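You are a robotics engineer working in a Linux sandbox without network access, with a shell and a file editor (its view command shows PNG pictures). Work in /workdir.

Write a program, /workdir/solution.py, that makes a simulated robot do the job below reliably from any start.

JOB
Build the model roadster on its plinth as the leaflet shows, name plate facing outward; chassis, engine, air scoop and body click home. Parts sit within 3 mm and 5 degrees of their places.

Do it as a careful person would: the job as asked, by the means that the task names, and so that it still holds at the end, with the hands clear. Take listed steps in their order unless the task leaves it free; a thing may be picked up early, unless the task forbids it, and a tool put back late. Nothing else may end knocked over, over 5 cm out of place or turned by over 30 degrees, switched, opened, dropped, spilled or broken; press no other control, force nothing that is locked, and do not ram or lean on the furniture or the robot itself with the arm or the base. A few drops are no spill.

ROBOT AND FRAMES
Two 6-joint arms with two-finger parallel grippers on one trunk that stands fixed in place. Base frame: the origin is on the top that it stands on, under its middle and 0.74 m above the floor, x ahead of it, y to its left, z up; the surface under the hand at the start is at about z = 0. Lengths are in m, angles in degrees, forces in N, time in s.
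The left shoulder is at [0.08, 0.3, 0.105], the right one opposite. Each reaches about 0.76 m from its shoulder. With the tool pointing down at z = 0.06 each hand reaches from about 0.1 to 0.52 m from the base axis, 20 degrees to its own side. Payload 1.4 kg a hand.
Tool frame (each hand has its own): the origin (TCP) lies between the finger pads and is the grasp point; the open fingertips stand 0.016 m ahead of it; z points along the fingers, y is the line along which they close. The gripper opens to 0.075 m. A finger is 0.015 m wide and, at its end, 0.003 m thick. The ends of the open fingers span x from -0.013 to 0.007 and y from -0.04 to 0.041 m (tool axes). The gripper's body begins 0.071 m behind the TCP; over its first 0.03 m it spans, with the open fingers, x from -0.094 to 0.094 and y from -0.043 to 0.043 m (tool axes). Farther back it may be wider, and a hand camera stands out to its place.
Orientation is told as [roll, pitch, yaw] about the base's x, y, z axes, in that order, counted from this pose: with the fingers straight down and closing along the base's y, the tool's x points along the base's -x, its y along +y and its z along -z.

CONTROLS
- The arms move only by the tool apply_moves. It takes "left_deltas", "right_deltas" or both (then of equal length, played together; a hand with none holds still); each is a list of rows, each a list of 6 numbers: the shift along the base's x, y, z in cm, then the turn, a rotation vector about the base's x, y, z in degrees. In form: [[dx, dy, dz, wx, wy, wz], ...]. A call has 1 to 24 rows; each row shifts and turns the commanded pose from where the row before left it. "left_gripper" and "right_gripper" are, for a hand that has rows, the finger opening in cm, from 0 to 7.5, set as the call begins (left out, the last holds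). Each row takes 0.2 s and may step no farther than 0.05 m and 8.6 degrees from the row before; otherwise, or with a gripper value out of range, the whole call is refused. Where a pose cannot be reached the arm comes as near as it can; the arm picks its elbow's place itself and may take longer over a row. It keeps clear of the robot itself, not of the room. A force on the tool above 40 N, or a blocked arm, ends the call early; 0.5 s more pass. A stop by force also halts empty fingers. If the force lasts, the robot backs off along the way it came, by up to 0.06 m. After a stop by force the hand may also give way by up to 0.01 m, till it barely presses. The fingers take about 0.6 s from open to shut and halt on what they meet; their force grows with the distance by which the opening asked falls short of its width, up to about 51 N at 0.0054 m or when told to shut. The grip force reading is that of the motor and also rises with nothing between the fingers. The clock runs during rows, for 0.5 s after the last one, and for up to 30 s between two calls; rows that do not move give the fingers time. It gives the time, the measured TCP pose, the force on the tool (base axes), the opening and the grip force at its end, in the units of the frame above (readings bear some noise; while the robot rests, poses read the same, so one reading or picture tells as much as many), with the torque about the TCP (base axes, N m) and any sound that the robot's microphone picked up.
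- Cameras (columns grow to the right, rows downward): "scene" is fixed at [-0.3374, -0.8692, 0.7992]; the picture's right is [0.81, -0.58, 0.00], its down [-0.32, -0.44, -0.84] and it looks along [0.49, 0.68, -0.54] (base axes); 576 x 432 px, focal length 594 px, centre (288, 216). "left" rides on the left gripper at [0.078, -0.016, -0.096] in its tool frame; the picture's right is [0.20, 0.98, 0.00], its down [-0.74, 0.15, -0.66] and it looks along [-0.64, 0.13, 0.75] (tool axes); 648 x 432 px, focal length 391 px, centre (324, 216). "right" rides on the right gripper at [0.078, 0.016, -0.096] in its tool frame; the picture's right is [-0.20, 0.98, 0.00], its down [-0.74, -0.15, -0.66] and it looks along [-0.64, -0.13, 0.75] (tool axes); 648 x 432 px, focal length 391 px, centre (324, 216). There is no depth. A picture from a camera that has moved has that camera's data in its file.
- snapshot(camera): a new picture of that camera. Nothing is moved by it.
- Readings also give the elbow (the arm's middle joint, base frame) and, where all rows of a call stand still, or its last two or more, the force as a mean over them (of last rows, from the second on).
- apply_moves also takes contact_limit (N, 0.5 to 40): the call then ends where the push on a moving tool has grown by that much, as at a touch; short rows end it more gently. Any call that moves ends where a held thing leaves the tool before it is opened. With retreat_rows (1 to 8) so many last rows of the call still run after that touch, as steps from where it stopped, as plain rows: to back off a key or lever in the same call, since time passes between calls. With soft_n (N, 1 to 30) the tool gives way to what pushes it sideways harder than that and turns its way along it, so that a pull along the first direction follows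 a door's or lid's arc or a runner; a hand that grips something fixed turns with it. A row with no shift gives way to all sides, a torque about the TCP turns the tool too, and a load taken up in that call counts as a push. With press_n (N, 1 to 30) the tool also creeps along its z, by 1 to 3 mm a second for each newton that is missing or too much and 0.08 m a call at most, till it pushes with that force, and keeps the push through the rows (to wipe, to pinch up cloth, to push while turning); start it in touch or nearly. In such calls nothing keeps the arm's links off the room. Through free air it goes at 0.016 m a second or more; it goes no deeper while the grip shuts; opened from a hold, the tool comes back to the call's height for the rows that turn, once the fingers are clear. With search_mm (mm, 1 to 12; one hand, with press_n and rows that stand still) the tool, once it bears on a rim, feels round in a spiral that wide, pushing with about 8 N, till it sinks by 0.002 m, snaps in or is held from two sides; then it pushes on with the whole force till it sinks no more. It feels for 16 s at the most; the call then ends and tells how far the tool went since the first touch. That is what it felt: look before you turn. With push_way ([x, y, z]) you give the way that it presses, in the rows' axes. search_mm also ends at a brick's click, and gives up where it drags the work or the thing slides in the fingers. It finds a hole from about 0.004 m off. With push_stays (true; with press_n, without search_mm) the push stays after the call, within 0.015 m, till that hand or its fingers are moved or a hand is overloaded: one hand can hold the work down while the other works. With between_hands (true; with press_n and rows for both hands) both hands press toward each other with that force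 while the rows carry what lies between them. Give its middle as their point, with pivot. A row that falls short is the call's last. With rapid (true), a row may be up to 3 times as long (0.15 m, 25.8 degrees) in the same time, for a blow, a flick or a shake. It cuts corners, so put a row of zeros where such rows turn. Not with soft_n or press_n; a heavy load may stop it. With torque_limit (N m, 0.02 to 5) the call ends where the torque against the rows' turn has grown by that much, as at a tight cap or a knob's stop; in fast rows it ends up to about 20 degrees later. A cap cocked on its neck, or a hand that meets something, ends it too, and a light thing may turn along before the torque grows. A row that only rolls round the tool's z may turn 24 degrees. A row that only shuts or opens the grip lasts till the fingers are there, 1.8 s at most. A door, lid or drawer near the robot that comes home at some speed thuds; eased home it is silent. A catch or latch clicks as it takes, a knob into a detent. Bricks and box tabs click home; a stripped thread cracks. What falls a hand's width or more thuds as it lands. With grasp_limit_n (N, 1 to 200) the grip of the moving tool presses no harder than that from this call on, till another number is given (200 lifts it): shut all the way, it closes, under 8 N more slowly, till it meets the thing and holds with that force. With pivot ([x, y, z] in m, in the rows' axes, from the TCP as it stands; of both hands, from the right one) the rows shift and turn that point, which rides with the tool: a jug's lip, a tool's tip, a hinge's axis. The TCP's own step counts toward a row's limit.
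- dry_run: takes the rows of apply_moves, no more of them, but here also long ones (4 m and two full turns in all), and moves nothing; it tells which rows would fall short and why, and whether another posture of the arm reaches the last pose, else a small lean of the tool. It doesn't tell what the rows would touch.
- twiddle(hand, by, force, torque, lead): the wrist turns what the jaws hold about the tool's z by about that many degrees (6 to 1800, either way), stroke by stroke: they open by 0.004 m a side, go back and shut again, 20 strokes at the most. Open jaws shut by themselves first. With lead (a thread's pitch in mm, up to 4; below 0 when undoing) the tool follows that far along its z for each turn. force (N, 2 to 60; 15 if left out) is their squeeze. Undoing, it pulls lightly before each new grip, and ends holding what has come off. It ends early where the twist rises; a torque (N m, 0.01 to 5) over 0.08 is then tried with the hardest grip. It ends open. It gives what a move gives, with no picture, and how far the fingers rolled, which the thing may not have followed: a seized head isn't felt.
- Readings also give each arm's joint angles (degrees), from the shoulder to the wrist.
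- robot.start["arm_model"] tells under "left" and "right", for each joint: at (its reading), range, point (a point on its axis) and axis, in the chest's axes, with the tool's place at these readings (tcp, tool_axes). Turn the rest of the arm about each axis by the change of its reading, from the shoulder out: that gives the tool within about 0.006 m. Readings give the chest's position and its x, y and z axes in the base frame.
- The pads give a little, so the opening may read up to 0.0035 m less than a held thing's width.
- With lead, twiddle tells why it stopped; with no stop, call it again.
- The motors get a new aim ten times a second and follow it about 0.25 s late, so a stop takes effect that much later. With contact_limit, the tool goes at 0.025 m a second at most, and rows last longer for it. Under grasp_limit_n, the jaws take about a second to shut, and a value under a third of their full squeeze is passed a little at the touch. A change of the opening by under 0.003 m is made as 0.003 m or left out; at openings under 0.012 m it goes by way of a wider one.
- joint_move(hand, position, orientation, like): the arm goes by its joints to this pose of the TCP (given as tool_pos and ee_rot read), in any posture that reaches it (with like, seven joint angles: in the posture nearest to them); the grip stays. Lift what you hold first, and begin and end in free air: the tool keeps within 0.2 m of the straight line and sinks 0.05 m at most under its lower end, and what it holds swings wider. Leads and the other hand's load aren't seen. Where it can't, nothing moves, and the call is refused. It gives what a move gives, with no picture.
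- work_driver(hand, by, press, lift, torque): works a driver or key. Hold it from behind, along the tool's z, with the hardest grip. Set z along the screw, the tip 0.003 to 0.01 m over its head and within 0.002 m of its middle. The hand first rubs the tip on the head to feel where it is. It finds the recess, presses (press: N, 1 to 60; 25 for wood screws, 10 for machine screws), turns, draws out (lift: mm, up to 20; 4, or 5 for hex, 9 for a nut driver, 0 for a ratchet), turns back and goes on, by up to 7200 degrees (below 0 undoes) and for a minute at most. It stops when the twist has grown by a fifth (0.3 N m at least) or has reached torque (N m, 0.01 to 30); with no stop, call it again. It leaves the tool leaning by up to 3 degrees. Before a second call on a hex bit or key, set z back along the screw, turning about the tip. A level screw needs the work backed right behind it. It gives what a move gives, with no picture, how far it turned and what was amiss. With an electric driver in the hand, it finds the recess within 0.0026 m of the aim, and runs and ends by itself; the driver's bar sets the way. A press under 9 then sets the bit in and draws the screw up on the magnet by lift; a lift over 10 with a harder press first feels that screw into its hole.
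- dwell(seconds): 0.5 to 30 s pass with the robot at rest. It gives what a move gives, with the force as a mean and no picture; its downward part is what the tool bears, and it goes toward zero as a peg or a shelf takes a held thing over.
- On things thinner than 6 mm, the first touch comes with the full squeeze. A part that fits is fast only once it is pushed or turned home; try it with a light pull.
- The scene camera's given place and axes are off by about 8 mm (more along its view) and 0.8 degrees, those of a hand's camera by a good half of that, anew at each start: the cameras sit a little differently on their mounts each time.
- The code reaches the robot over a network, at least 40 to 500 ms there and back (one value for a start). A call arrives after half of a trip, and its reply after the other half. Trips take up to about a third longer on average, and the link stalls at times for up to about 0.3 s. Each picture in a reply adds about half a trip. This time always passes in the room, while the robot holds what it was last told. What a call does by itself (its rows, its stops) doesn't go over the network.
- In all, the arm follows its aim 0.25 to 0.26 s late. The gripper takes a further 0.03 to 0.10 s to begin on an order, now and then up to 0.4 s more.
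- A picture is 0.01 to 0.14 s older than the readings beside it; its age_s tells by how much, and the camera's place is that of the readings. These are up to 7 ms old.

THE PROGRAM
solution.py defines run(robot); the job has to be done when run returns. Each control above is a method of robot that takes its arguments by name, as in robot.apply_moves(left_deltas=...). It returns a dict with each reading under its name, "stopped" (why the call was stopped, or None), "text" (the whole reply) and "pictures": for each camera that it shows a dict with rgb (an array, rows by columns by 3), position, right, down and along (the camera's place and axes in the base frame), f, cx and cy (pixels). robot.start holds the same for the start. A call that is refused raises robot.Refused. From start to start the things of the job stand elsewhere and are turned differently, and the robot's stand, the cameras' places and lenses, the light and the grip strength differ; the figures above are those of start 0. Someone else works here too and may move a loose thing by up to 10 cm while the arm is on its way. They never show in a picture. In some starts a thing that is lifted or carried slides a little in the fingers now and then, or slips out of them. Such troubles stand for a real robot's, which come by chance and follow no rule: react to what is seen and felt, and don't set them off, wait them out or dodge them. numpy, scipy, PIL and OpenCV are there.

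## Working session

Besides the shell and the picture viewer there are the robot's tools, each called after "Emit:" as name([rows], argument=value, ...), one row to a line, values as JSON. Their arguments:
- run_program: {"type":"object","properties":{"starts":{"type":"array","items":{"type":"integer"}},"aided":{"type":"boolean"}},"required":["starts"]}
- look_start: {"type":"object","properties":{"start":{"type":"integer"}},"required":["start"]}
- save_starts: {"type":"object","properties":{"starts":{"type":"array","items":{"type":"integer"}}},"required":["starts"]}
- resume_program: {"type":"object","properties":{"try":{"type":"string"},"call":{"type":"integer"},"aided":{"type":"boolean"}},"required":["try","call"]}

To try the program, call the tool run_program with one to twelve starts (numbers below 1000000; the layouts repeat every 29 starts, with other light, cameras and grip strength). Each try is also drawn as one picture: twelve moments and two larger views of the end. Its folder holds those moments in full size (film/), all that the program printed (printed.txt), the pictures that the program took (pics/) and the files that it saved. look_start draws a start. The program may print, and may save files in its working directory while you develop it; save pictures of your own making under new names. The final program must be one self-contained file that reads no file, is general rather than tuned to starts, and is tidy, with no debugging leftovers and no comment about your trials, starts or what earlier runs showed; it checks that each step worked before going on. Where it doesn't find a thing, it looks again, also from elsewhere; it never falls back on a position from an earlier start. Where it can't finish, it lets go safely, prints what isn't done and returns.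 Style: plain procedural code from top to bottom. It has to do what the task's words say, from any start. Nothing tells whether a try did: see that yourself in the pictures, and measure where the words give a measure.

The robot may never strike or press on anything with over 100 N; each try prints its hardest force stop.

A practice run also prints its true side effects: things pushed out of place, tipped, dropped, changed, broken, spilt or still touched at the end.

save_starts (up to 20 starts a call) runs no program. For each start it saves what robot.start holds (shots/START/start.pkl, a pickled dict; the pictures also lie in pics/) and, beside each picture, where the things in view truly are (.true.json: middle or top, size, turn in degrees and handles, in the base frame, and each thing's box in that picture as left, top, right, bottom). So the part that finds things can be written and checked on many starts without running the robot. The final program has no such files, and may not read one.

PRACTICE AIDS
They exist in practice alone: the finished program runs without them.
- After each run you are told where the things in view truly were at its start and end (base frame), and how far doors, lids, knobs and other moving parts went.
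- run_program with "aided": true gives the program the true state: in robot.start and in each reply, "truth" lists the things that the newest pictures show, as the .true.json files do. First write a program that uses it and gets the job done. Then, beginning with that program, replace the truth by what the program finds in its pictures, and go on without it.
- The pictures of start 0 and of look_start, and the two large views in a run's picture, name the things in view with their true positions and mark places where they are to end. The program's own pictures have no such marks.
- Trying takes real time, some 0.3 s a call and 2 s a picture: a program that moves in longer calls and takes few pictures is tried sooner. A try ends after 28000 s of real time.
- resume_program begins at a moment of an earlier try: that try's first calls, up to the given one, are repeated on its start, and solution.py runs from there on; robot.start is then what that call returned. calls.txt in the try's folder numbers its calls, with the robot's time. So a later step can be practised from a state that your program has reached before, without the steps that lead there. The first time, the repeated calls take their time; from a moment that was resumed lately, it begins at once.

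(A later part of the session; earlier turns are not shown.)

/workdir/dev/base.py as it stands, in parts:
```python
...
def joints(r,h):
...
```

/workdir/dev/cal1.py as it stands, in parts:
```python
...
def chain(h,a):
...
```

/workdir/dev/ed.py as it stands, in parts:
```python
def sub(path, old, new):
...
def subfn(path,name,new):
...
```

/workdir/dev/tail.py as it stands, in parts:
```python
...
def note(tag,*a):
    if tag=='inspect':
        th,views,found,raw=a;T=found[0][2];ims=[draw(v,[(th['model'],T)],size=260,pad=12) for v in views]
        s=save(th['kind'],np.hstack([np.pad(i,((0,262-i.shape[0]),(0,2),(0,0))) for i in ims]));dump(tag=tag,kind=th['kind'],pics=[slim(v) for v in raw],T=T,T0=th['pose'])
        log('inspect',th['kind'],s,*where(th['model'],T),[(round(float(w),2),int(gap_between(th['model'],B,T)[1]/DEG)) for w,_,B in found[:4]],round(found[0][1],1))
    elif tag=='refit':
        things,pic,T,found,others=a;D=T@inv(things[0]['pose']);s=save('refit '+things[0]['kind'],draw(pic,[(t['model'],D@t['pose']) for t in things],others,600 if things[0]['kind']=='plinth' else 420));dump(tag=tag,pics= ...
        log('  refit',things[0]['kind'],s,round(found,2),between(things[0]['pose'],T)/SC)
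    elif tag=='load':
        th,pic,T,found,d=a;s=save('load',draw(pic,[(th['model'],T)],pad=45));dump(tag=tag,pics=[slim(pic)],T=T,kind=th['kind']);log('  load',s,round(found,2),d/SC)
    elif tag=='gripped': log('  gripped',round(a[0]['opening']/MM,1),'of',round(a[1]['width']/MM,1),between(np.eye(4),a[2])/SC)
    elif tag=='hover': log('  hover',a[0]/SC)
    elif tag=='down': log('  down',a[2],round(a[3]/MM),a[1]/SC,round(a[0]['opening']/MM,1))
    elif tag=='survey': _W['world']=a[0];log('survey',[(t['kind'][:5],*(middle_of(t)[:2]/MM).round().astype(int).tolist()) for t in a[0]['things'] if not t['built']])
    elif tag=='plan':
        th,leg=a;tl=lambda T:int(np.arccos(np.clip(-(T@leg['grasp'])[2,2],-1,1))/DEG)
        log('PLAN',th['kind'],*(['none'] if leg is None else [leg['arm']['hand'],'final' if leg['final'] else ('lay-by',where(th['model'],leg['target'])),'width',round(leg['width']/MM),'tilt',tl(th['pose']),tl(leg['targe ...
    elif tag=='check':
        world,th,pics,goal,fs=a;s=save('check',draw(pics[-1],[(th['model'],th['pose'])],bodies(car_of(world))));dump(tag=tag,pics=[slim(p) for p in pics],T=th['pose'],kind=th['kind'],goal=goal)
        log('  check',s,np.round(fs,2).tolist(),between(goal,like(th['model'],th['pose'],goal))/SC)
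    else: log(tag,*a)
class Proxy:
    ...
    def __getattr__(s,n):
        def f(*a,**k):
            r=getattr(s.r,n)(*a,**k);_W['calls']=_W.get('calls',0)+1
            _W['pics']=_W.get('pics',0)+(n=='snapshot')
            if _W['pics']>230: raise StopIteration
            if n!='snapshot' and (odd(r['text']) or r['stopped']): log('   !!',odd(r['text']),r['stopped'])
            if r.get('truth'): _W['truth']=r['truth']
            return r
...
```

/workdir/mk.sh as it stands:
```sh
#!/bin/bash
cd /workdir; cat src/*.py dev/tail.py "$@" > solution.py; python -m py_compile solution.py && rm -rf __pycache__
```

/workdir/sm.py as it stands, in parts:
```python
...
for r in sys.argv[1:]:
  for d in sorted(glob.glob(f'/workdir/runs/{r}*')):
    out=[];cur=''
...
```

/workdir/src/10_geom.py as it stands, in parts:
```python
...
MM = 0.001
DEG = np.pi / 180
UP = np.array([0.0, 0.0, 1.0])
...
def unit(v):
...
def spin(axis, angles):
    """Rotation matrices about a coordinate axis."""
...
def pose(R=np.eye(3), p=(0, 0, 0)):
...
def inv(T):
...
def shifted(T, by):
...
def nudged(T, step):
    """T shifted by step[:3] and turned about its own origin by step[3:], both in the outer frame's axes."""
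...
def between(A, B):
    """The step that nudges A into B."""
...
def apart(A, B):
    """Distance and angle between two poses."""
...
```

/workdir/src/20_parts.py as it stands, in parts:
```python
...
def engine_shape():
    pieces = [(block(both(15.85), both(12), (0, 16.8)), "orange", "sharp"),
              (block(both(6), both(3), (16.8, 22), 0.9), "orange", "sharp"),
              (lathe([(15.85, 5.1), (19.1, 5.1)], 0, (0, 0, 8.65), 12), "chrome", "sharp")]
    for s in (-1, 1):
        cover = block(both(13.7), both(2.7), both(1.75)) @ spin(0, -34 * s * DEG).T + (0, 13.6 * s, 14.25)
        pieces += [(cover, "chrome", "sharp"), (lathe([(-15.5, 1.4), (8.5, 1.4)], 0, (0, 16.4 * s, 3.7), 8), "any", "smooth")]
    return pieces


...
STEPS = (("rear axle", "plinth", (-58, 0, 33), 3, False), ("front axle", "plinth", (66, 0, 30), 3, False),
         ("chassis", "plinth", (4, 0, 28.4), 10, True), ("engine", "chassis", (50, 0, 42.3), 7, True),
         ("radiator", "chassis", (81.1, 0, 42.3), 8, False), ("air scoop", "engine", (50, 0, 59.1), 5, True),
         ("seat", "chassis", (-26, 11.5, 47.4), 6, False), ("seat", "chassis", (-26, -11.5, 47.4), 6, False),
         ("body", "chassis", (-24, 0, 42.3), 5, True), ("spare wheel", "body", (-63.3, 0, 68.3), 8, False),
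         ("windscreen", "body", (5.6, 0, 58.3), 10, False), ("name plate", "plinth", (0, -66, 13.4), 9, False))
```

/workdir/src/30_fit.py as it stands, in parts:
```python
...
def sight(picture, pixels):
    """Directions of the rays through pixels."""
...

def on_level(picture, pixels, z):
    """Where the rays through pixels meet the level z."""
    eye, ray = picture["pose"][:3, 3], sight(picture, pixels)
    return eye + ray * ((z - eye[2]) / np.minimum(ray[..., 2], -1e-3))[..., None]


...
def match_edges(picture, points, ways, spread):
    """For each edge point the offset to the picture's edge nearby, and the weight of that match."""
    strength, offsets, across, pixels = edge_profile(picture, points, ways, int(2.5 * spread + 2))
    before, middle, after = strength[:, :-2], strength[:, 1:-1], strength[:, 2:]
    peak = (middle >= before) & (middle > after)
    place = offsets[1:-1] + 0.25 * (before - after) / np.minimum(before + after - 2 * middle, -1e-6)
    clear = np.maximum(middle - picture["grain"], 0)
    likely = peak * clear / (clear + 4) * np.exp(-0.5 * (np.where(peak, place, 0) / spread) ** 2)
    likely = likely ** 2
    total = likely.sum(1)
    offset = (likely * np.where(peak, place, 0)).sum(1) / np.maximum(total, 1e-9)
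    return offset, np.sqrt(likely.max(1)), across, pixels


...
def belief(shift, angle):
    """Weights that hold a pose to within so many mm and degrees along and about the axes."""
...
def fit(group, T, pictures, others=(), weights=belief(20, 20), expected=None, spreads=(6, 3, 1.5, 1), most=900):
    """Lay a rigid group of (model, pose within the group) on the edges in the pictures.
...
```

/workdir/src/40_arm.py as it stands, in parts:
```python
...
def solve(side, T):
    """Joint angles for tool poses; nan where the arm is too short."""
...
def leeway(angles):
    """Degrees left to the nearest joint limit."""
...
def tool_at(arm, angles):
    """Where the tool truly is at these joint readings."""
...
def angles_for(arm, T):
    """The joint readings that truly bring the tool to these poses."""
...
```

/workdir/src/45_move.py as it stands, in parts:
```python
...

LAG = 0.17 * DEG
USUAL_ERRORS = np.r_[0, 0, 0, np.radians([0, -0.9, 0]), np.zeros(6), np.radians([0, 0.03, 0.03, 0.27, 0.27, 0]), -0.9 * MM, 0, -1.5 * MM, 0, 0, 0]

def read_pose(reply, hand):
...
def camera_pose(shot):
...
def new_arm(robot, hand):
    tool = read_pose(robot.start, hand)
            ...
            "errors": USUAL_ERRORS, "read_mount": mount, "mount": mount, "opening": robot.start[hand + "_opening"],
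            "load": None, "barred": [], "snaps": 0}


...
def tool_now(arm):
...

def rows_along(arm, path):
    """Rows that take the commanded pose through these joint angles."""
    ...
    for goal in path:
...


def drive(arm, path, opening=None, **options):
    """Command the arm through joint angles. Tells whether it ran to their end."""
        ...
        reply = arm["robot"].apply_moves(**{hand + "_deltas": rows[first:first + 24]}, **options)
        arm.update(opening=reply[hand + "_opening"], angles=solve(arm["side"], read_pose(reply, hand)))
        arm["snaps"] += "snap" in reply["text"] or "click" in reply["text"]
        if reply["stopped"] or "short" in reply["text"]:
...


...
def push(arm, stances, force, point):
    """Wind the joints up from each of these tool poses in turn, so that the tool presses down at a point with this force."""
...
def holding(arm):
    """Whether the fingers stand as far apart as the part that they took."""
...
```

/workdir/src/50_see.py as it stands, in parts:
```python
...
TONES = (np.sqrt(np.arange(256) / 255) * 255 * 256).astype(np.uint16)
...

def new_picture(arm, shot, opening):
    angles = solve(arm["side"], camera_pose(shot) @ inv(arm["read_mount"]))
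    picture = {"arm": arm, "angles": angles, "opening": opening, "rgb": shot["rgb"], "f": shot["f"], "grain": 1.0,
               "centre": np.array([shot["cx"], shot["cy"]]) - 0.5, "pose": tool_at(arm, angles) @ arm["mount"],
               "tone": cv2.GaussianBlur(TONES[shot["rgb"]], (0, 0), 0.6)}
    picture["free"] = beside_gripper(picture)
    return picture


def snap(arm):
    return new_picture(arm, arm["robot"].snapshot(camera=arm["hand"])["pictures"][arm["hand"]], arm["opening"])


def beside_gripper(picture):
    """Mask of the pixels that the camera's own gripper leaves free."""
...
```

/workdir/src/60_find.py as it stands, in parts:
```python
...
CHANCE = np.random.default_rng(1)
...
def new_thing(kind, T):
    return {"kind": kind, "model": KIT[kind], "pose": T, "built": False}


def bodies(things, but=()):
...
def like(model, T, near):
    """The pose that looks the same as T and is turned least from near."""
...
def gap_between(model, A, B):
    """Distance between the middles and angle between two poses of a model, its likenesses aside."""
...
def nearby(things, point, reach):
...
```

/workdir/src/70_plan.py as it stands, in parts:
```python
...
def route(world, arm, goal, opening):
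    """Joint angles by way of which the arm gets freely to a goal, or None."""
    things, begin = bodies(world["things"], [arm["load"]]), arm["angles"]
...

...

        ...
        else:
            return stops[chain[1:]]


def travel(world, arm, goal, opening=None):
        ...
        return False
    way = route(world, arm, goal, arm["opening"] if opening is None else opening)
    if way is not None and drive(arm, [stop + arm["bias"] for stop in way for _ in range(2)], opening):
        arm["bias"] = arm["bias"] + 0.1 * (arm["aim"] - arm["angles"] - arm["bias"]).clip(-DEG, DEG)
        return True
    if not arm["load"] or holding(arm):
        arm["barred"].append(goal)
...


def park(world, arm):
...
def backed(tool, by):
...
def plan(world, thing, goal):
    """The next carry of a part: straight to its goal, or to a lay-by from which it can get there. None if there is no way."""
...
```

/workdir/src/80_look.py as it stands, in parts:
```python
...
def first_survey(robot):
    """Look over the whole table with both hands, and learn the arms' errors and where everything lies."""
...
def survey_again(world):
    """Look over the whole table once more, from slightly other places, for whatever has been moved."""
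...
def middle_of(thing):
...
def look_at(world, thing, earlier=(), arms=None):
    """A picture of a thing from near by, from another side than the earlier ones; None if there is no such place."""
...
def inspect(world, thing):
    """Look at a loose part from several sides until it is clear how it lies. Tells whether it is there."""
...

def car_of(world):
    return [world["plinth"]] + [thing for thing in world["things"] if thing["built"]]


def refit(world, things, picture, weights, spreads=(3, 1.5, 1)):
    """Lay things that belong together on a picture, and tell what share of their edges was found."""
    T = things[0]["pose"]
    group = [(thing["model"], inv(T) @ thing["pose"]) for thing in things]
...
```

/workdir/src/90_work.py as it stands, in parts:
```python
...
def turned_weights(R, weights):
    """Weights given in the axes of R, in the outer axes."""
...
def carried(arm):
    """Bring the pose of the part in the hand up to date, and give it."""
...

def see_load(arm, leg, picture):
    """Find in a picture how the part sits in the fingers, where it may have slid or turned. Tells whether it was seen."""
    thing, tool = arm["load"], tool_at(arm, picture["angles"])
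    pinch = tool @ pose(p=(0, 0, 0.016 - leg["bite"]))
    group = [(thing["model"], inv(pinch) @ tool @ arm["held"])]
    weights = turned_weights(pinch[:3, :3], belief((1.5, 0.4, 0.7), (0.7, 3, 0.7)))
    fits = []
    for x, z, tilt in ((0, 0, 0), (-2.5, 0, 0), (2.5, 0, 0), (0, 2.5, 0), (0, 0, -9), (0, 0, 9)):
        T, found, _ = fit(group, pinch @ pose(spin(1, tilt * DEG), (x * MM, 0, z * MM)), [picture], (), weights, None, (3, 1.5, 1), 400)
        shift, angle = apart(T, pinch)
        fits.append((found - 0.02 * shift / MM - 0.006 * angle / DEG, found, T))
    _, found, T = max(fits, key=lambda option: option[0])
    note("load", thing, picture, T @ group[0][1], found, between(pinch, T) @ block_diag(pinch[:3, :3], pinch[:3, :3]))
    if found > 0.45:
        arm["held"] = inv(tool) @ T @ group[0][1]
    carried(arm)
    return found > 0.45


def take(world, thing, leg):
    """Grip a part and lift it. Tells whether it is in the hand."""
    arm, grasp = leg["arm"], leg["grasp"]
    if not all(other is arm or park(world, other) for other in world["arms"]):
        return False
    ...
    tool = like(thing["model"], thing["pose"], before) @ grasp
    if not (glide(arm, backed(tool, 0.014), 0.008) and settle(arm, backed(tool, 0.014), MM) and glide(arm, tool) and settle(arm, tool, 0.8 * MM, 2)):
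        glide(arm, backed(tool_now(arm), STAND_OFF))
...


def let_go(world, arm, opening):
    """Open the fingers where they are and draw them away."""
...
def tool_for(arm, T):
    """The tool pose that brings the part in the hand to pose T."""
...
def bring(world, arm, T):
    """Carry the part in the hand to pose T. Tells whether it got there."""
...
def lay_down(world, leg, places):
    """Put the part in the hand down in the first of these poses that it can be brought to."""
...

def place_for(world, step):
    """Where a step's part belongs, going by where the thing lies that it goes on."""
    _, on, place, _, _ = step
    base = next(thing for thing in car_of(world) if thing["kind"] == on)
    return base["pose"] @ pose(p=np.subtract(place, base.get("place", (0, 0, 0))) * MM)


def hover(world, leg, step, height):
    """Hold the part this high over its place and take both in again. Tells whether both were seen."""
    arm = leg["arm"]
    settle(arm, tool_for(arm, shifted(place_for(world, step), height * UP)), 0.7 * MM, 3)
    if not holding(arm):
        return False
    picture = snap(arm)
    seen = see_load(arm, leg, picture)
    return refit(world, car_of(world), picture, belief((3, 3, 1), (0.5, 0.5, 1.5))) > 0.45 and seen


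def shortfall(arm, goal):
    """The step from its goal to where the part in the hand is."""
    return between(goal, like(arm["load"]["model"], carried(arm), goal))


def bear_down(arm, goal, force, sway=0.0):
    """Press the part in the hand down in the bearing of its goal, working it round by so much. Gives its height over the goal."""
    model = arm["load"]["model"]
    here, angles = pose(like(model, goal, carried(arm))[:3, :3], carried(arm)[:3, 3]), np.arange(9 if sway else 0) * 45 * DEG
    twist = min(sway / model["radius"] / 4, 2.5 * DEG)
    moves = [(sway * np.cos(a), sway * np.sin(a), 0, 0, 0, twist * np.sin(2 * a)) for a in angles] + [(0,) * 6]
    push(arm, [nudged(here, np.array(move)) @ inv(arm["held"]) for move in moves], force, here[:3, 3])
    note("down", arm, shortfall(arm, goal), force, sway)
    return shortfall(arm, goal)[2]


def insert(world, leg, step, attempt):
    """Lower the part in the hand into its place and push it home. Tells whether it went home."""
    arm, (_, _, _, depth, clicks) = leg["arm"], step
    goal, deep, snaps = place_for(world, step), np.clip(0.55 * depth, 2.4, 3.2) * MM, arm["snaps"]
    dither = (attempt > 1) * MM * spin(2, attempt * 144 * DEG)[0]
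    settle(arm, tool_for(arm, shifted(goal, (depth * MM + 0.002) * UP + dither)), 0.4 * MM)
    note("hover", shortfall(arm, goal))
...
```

```bash
cd /workdir && cp -r src dev/src_017 && cat > dev/e1.py <<'E'
from ed import *
sub('src/45_move.py','LAG = 0.17 * DEG\n','PLAY = np.radians([0.13, 0, 0, 0, 0.1, 0.1])\nLAG = np.radians([0.15, 0.32, 0.2, 0.21, 0.18, 0.19]) + PLAY\n')
sub('src/45_move.py','''def rows_along(arm, path):''','''def follow_motors(arm, tool):
    """Take in a reading of the tool's pose; a joint with play moves only once its motor has crossed that."""
    motors = solve(arm["side"], tool)
    arm["angles"] = arm["angles"].clip(motors - PLAY, motors + PLAY)


def rows_along(arm, path):''')
sub('src/45_move.py','''        arm.update(opening=reply[hand + "_opening"], angles=solve(arm["side"], read_pose(reply, hand)))
''','''        follow_motors(arm, read_pose(reply, hand))
        arm["opening"] = reply[hand + "_opening"]
''')
subfn('src/45_move.py','glide','''
def lag_between(begin, end):
    """By how much the joints trail their command after a move."""
    return LAG * np.tanh((end - begin) / (0.12 * DEG))


def learn_bias(arm, begin):
    """Learn from a move through free air by how much the joints stand off their command, their lag aside."""
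    miss = arm["aim"] - arm["angles"] - lag_between(begin, arm["angles"]) - arm["bias"]
    arm["bias"] = arm["bias"] + 0.25 * miss.clip(-0.6 * DEG, 0.6 * DEG)


def glide(arm, goal, step=0.004):
    """Move the tool straight to a pose, allowing for the lag of the joints."""
    begin = tool_now(arm)
    move = between(begin, goal)
    count = int(max(np.linalg.norm(move[:3]), 0.15 * np.linalg.norm(move[3:])) / step) + 1
    path = angles_for(arm, np.array([nudged(begin, move * k / count) for k in range(1, count + 1)]))
    return leeway(path).min() > 0 and drive(arm, list(path + lag_between(arm["angles"], path[-1]) + arm["bias"]))
''')
subfn('src/45_move.py','settle','''
def settle(arm, goal, within=MM, tries=3):
    """Bring the tool to a pose in free air, as nearly as friction lets it. Tells whether it came near."""
    for k in range(tries + 1):
        miss, begin = between(tool_now(arm), goal), arm["angles"]
        if k == tries or np.linalg.norm(miss[:3] * (1, 1, 0.6)) < within and np.linalg.norm(miss[3:]) < DEG:
            return np.linalg.norm(miss[:3]) < 0.005
        if not glide(arm, goal):
            return False
        learn_bias(arm, begin)
''')
sub('src/50_see.py','''    angles = solve(arm["side"], camera_pose(shot) @ inv(arm["read_mount"]))
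    picture = {"arm": arm, "angles": angles, "opening": opening, "rgb": shot["rgb"], "f": shot["f"], "grain": 1.0,
               "centre": np.array([shot["cx"], shot["cy"]]) - 0.5, "pose": tool_at(arm, angles) @ arm["mount"],
               "tone": cv2.GaussianBlur(TONES[shot["rgb"]], (0, 0), 0.6)}
    picture["free"] = beside_gripper(picture)
    return picture


def snap(arm):
    return new_picture(arm, arm["robot"].snapshot(camera=arm["hand"])["pictures"][arm["hand"]], arm["opening"])
''','''    shot = arm["robot"].snapshot(camera=arm["hand"])["pictures"][arm["hand"]]
    follow_motors(arm, camera_pose(shot) @ inv(arm["read_mount"]))
    picture = {"arm": arm, "angles": arm["angles"], "opening": arm["opening"], "rgb": shot["rgb"], "f": shot["f"],
               "centre": np.array([shot["cx"], shot["cy"]]) - 0.5, "pose": tool_now(arm) @ arm["mount"],
               "tone": cv2.GaussianBlur(TONES[shot["rgb"]], (0, 0), 0.6)}
    picture["free"] = beside_gripper(picture)
    return picture
''')
sub('src/50_see.py','def new_picture(arm, shot, opening):','def snap(arm):')
sub('src/30_fit.py','middle - picture["grain"]','middle - 1')
subfn('src/30_fit.py','on_level','@@')
sub('src/30_fit.py','@@\n\n\n','')
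sub('src/70_plan.py','''    way = route(world, arm, goal, arm["opening"] if opening is None else opening)
    if way is not None and drive(arm, [stop + arm["bias"] for stop in way for _ in range(2)], opening):
        arm["bias"] = arm["bias"] + 0.1 * (arm["aim"] - arm["angles"] - arm["bias"]).clip(-DEG, DEG)
        return True
''','''    way = route(world, arm, goal, arm["opening"] if opening is None else opening)
    if way is not None and drive(arm, [stop + arm["bias"] for stop in way[1:] for _ in range(2)], opening):
        learn_bias(arm, way[-2])
        return True
''')
sub('src/70_plan.py','return stops[chain[1:]]','return stops[chain]')
sub('src/70_plan.py','"""Joint angles by way of which the arm gets freely to a goal, or None."""','"""Joint angles that lead freely from where the arm is to a goal, or None."""')
sub('src/20_parts.py','''("radiator", "chassis", (81.1, 0, 42.3), 8, False)''','''("radiator", "chassis", (81.1, 0, 42.3), 7.5, False)''')
sub('src/20_parts.py','''(-63.3, 0, 68.3), 8, False)''','''(-63.3, 0, 68.3), 7, False)''')
sub('src/20_parts.py','''(5.6, 0, 58.3), 10, False), ("name plate", "plinth", (0, -66, 13.4), 9, False))''','''(5.6, 0, 59.3), 8.5, False), ("name plate", "plinth", (0, -66, 13.4), 8.5, False))''')
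sub('src/20_parts.py','(0, 16.4 * s, 3.7), 8)','(0, 16.7 * s, 3.3), 8)')
subfn('src/80_look.py','refit','''
def refit(world, things, picture, weights):
    """Lay things that belong together on a picture, and tell what share of their edges was found."""
    T = things[0]["pose"]
    group = [(thing["model"], inv(T) @ thing["pose"]) for thing in things]
    others = [thing for thing in world["things"] if "board" not in thing["kind"]]
    others = nearby(bodies(others, things), T[:3, 3], things[0]["model"]["radius"] + 0.05)
    begins = [shifted(T, (x * MM, y * MM, 0)) for x, y in ((0, 0), (3, 0), (-3, 0), (0, 3), (0, -3))]
    fits = [fit(group, begin, [picture], others, weights, T, (4, 2, 1), 150) for begin in begins]
    fitted = max(fits, key=lambda option: option[1] - 0.005 * apart(option[0], T)[0] / MM)[0]
    fitted, found, _ = fit(group, fitted, [picture], others, weights, T, (1.5, 1), 400)
    note("refit", things, picture, fitted, found, others)
    if found > 0.45:
        for thing, (_, L) in zip(things, group):
            thing["pose"] = fitted @ L
    return found
''')
sub('src/80_look.py','''def car_of(world):
    return [world["plinth"]] + [thing for thing in world["things"] if thing["built"]]
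''','''def car_of(world):
    return [world["plinth"]] + [thing for thing in world["things"] if thing["built"]]


def refit_car(world, picture):
    return refit(world, car_of(world), picture, belief((3, 3, 1), (0.5, 0.5, 1.5))) > 0.45
''')
W='src/90_work.py'
subfn(W,'see_load','''
def see_load(arm, leg, picture):
    """Find in a picture how the part sits in the fingers, where it may have slid or turned. Tells whether it was seen."""
    thing, tool = arm["load"], tool_at(arm, picture["angles"])
    pinch = tool @ pose(p=(0, 0, 0.016 - leg["bite"]))
    group = [(thing["model"], inv(pinch) @ tool @ arm["held"])]
    fits = []
    for slid in (0, 3, 6, 9):
        weights = turned_weights(pinch[:3, :3], belief((2, 0.4, 1.5 if slid else 0.25), (0.7, 4, 0.7)))
        for x, tilt in ((0, 0), (-3, 0), (3, 0), (0, -10), (0, 10), (0, -20), (0, 20)):
            begin = pinch @ pose(spin(1, tilt * DEG), (x * MM, 0, slid * MM))
            T, found, _ = fit(group, begin, [picture], (), weights, None, (3, 1.5, 1), 250)
            shift, angle = apart(T, pinch)
            fits.append((found - 0.05 * (slid > 0) - 0.008 * shift / MM - 0.004 * angle / DEG, found, T))
        _, found, T = max(fits, key=lambda option: option[0])
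        if found > 0.7:
            break
    note("load", thing, picture, T @ group[0][1], found, between(pinch, T) @ block_diag(pinch[:3, :3], pinch[:3, :3]))
    if found > 0.45:
        arm["held"] = inv(tool) @ T @ group[0][1]
    carried(arm)
    return found > 0.45
''')
sub(W,'''settle(arm, backed(tool, 0.014), MM) and glide(arm, tool) and settle(arm, tool, 0.8 * MM, 2)):''','''settle(arm, backed(tool, 0.014)) and glide(arm, tool) and settle(arm, tool, MM, 2)):''')
s=open('/workdir/'+W).read();s=s[:s.index('def place_for')]+'''def place_for(world, step):
    """Where a step's part belongs, going by where the thing lies that it goes on."""
    _, on, place, _, _ = step
    base = next(thing for thing in car_of(world) if thing["kind"] == on)
    return base["pose"] @ pose(p=np.subtract(place, base["built"][2] if base["built"] else 0) * MM)


def hover(world, leg, step, offset):
    """Hold the part so many mm off its place and take both in again. Tells whether it got there and both were seen."""
    arm = leg["arm"]
    if not (settle(arm, tool_for(arm, place_for(world, step) @ pose(p=np.multiply(offset, MM))), 1.5 * MM, 2) and holding(arm)):
        return False
    picture = snap(arm)
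    return see_load(arm, leg, picture) and refit_car(world, picture)


def shortfall(arm, goal):
    """The step from its goal to where the part in the hand is."""
    return between(goal, like(arm["load"]["model"], carried(arm), goal))


def bear_down(arm, goal, force, sway=0):
    """Press the part in the hand down in the bearing of its goal, working it round by so many mm. Gives its height over the goal."""
    model, here = arm["load"]["model"], carried(arm)
    goal_here = like(model, goal, here)
    here = pose(goal_here[:3, :3], np.r_[(goal_here if sway else here)[:2, 3], here[2, 3]])
    twist = min(sway * MM / model["radius"] / 4, 2.5 * DEG)
    moves = [np.r_[sway * MM * np.cos(a), sway * MM * np.sin(a), 0, 0, 0, twist * np.sin(2 * a)]
             for a in np.arange(11 if sway else 0) * 45 * DEG + CHANCE.uniform(0, 2 * np.pi)]
    push(arm, [nudged(here, move) @ inv(arm["held"]) for move in moves + [np.zeros(6)]], force, here[:3, 3])
    note("down", arm, shortfall(arm, goal), force, sway)
    return shortfall(arm, goal)[2]


def learn_from_touch(arm, rise):
    """A touch tells the part's height better than the camera does: move it so much higher along the line of sight."""
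    ray = unit(middle_of(arm["load"]) - (tool_now(arm) @ arm["mount"])[:3, 3])
    arm["held"] = inv(tool_now(arm)) @ shifted(carried(arm), ray * rise / min(ray[2], -0.6))


def insert(world, leg, step, attempt):
    """Lower the part in the hand into its place and push it home. Tells whether it went home."""
    arm, (_, _, _, depth, clicks) = leg["arm"], step
    goal, deep = place_for(world, step), max(0.5 * depth + 0.6 * clicks, 2.4) * MM
    dither = min(attempt // 2, 3) * 0.5 * MM * spin(2, attempt * 137 * DEG)[0]
    settle(arm, tool_for(arm, shifted(goal, (depth + 2.5) * MM * UP + dither)), 0.7 * MM)
    note("hover", shortfall(arm, goal))
    glide(arm, tool_for(arm, shifted(goal, dither)), 0.002)
    note("down", arm, shortfall(arm, goal), 0, 0)
    high = bear_down(arm, goal, 3)
    if high > (depth + 4) * MM:
        return False
    if high > deep:
        learn_from_touch(arm, 0.7 * ((depth - 0.5) * MM - high))
    for force, sway in ((3, 5), (2, 7), (2.5, 10)):
        if holding(arm) and high > deep and not arm["clicked"]:
            high = bear_down(arm, goal, force, sway)
    if clicks:
        for force in (7, 12, 17, 22, 27, 33) if high < deep else (9, 17) * (attempt % 3 == 2):
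            if holding(arm) and not arm["clicked"]:
                bear_down(arm, goal, force)
    elif holding(arm) and high < deep:
        bear_down(arm, goal, 6)
    bear_down(arm, goal, 1)
    return arm["clicked"] if clicks else high < deep


def sits(world, thing, step):
    off, angle = gap_between(thing["model"], thing["pose"], place_for(world, step))
    return off < 2.3 * MM and angle < 4.5 * DEG


def in_place(world, thing, step, picture):
    """Whether a part sits in its place, going by this picture and in doubt by two more."""
    model, plinth, views = thing["model"], world["plinth"], []
    while picture:
        refit_car(world, picture)
        views.append((picture, inv(plinth["pose"]) @ picture["pose"]))
        goal, pictures = place_for(world, step), [dict(view, pose=plinth["pose"] @ L) for view, L in views]
        others = bodies(car_of(world), [thing])
        fits = [fit([(model, np.eye(4))], shifted(goal, high * MM * UP), pictures, others, belief(2, 4), None, (3, 1.5, 1), 300)
                for high in (0, step[3] - 1)]
        thing["pose"], found, _ = fits[int(fits[1][1] > fits[0][1] + 0.03)]
        note("check", world, thing, pictures, goal, [f[1] for f in fits])
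        if found > 0.5 and sits(world, thing, step):
            return True
        picture = len(views) < 3 and look_at(world, thing, pictures)
    return False


def mount(world, thing, leg, step):
    """Fit the part in the hand to the car. Tells whether it sits in its place."""
    arm, (kind, _, place, depth, clicks) = leg["arm"], step
    aside = {"seat": (0, 4 * np.sign(place[1])), "body": (-4, 0)}.get(kind)
    stops = [(*aside, high) for high in (46, 30, depth + 6)] if aside else [(0, 0, depth + 20)]
    arm["clicked"] = False
    if bring(world, arm, leg["target"] @ pose(p=np.multiply(stops[0], MM) @ leg["target"][:3, :3].T @ place_for(world, step)[:3, :3])):
        pass
'''
s=s[:s.index('    if bring(world, arm, leg["target"] @')]+'''    if bring(world, arm, shifted(leg["target"], place_for(world, step)[:3, :3] @ stops[0] * MM)):
        for attempt in range(10 * all(hover(world, leg, step, stop) for stop in stops)):
            if not hover(world, leg, step, (0, 0, depth + 5)):
                break
            if insert(world, leg, step, attempt):
                let_go(world, arm, leg["loose"])
                return clicks or in_place(world, thing, step, snap(arm))
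            glide(arm, shifted(tool_now(arm), 0.006 * UP))
        if holding(arm):
            glide(arm, shifted(tool_now(arm), (stops[0][2] * MM - shortfall(arm, place_for(world, step))[2]) * UP))
    lay_down(world, leg, [leg["origin"]])
    survey_again(world)
    return False


def locate(world, step):
    """A loose part for this step, looked at from near by; None if there is none to be seen."""
    for round_ in range(4):
        if round_:
            survey_again(world)
        loose = [thing for thing in world["things"] if thing["kind"] == step[0] and not thing["built"]]
        for thing in sorted(loose, key=lambda thing: apart(thing["pose"], place_for(world, step))[0]):
            if inspect(world, thing):
                return thing
    return None


def work_on(world, thing, step):
    """Carry a part to its place, or to a lay-by on the way there. Tells whether it now sits in its place."""
    if not step[4] and sits(world, thing, step):
        return True
    leg = plan(world, thing, place_for(world, step))
    note("plan", thing, leg)
    if leg is None:
        survey_again(world)
    elif take(world, thing, leg):
        if leg["final"]:
            return mount(world, thing, leg, step)
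        lay_down(world, leg, [leg["target"], leg["origin"]])
    return False


def steps_left(world):
    return [step for step in STEPS if all(thing["built"] != step for thing in world["things"])]


def check_car(world):
    """Look again at the parts that merely sit on the car; any that has come off is loose again."""
    for thing in car_of(world)[1:]:
        step = thing["built"]
        if not step[4] and "axle" not in step[0]:
            if in_place(world, thing, step, look_at(world, thing)):
                thing["pose"] = place_for(world, step)
            else:
                thing["built"] = None
                note("OFF", step[0])


def run(robot):
    world = first_survey(robot)
    tries = dict.fromkeys(STEPS, 0)
    while steps_left(world):
        step = steps_left(world)[0]
        tries[step] += 1
        thing = locate(world, step) if tries[step] <= 10 else None
        if thing is None:
            break
        if work_on(world, thing, step):
            thing.update(pose=place_for(world, step), built=step)
            note("DONE", step[0])
        if [left[0] for left in steps_left(world)[:1]] in ([], ["body"]):
            check_car(world)
    for arm in world["arms"]:
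        park(world, arm)
    left = [step[0] for step in steps_left(world)]
    print("Not done: " + ", ".join(left) if left else "The roadster is built.")
'''
open('/workdir/'+W,'w').write(s)
sub('src/45_move.py','"snaps": 0}','"clicked": False}')
sub('src/45_move.py','''arm["snaps"] += "snap" in reply["text"] or "click" in reply["text"]''','''arm["clicked"] |= "snap" in reply["text"]''')
sub('src/60_find.py','"built": False}','"built": None}')
sub('dev/tail.py',"a[2],round(a[3]/MM),","a[2],a[3],")
E
cd dev && python e1.py && cd .. && ./mk.sh && cat sm.py && grep -n "grain\|new_picture\|\"place\"" src/*.py
```

```text
import sys,glob,re
for r in sys.argv[1:]:
  for d in sorted(glob.glob(f'/workdir/runs/{r}*')):
    out=[];cur=''
    for l in open(d+'/log.txt'):
        m=re.match(r'\[(\d+) (\d+)s\] (.*)',l)
        if not m: cur+=' ?'+l.strip()[:80];continue
        c,t,x=m.groups();x=x.strip()
        if x.startswith('survey'): cur+='S'
        elif x.startswith('inspect'): cur+='i'
        elif x.startswith('PLAN'): cur+='[none]' if 'none' in x else '['+('L' if ' left ' in x else 'R')+('~' if 'lay-by' in x else '')+re.search(r'width (\d+)',x)[1]+' '+'/'.join(re.search(r'tilt (\d+) (\d+)',x).groups())+']'
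        elif x.startswith('gripped'): cur+='g'
        elif x.startswith('hover'): cur+='v'
        elif x.startswith('down') and int(x.split()[2]): cur+='w'
        elif x.startswith('check'): cur+='c'
        elif x.startswith('!!'): cur+='*' if x.endswith("snap'] None") else '{'+c+' '+x[3:110]+'}'
        elif x.startswith('DONE'): out.append(f'{x[5:9]}@{c}:{cur}');cur=''
        elif x.startswith('END'): out.append(f'{cur} END {c}c {x[4:]}p {t}s')
        elif x.startswith(('CAPPED','Trace')): cur+=x[:6]
    print(d.split('/')[-1],' '.join(out))
```

```bash
cd /workdir && sed -i "s/_W\['pics'\]>230/_W['pics']>280/" dev/tail.py && sed -i "s/        elif x.startswith('check'): cur+='c'/        elif x.startswith('check'): cur+='c'\n        elif x.startswith('OFF'): cur+='<'+x+'>'/" sm.py && ./mk.sh && (nohup sh -c 'while true; do echo $(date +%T) $(free -m | awk "/Mem/{print \$3}") $(ps -eo rss,cmd | grep -c "[p]ython") $(ps -eo rss --sort=-rss | sed -n 2p); sleep 20; done' > /tmp/mem.log 2>&1 &)
```

```text
(no output)
```

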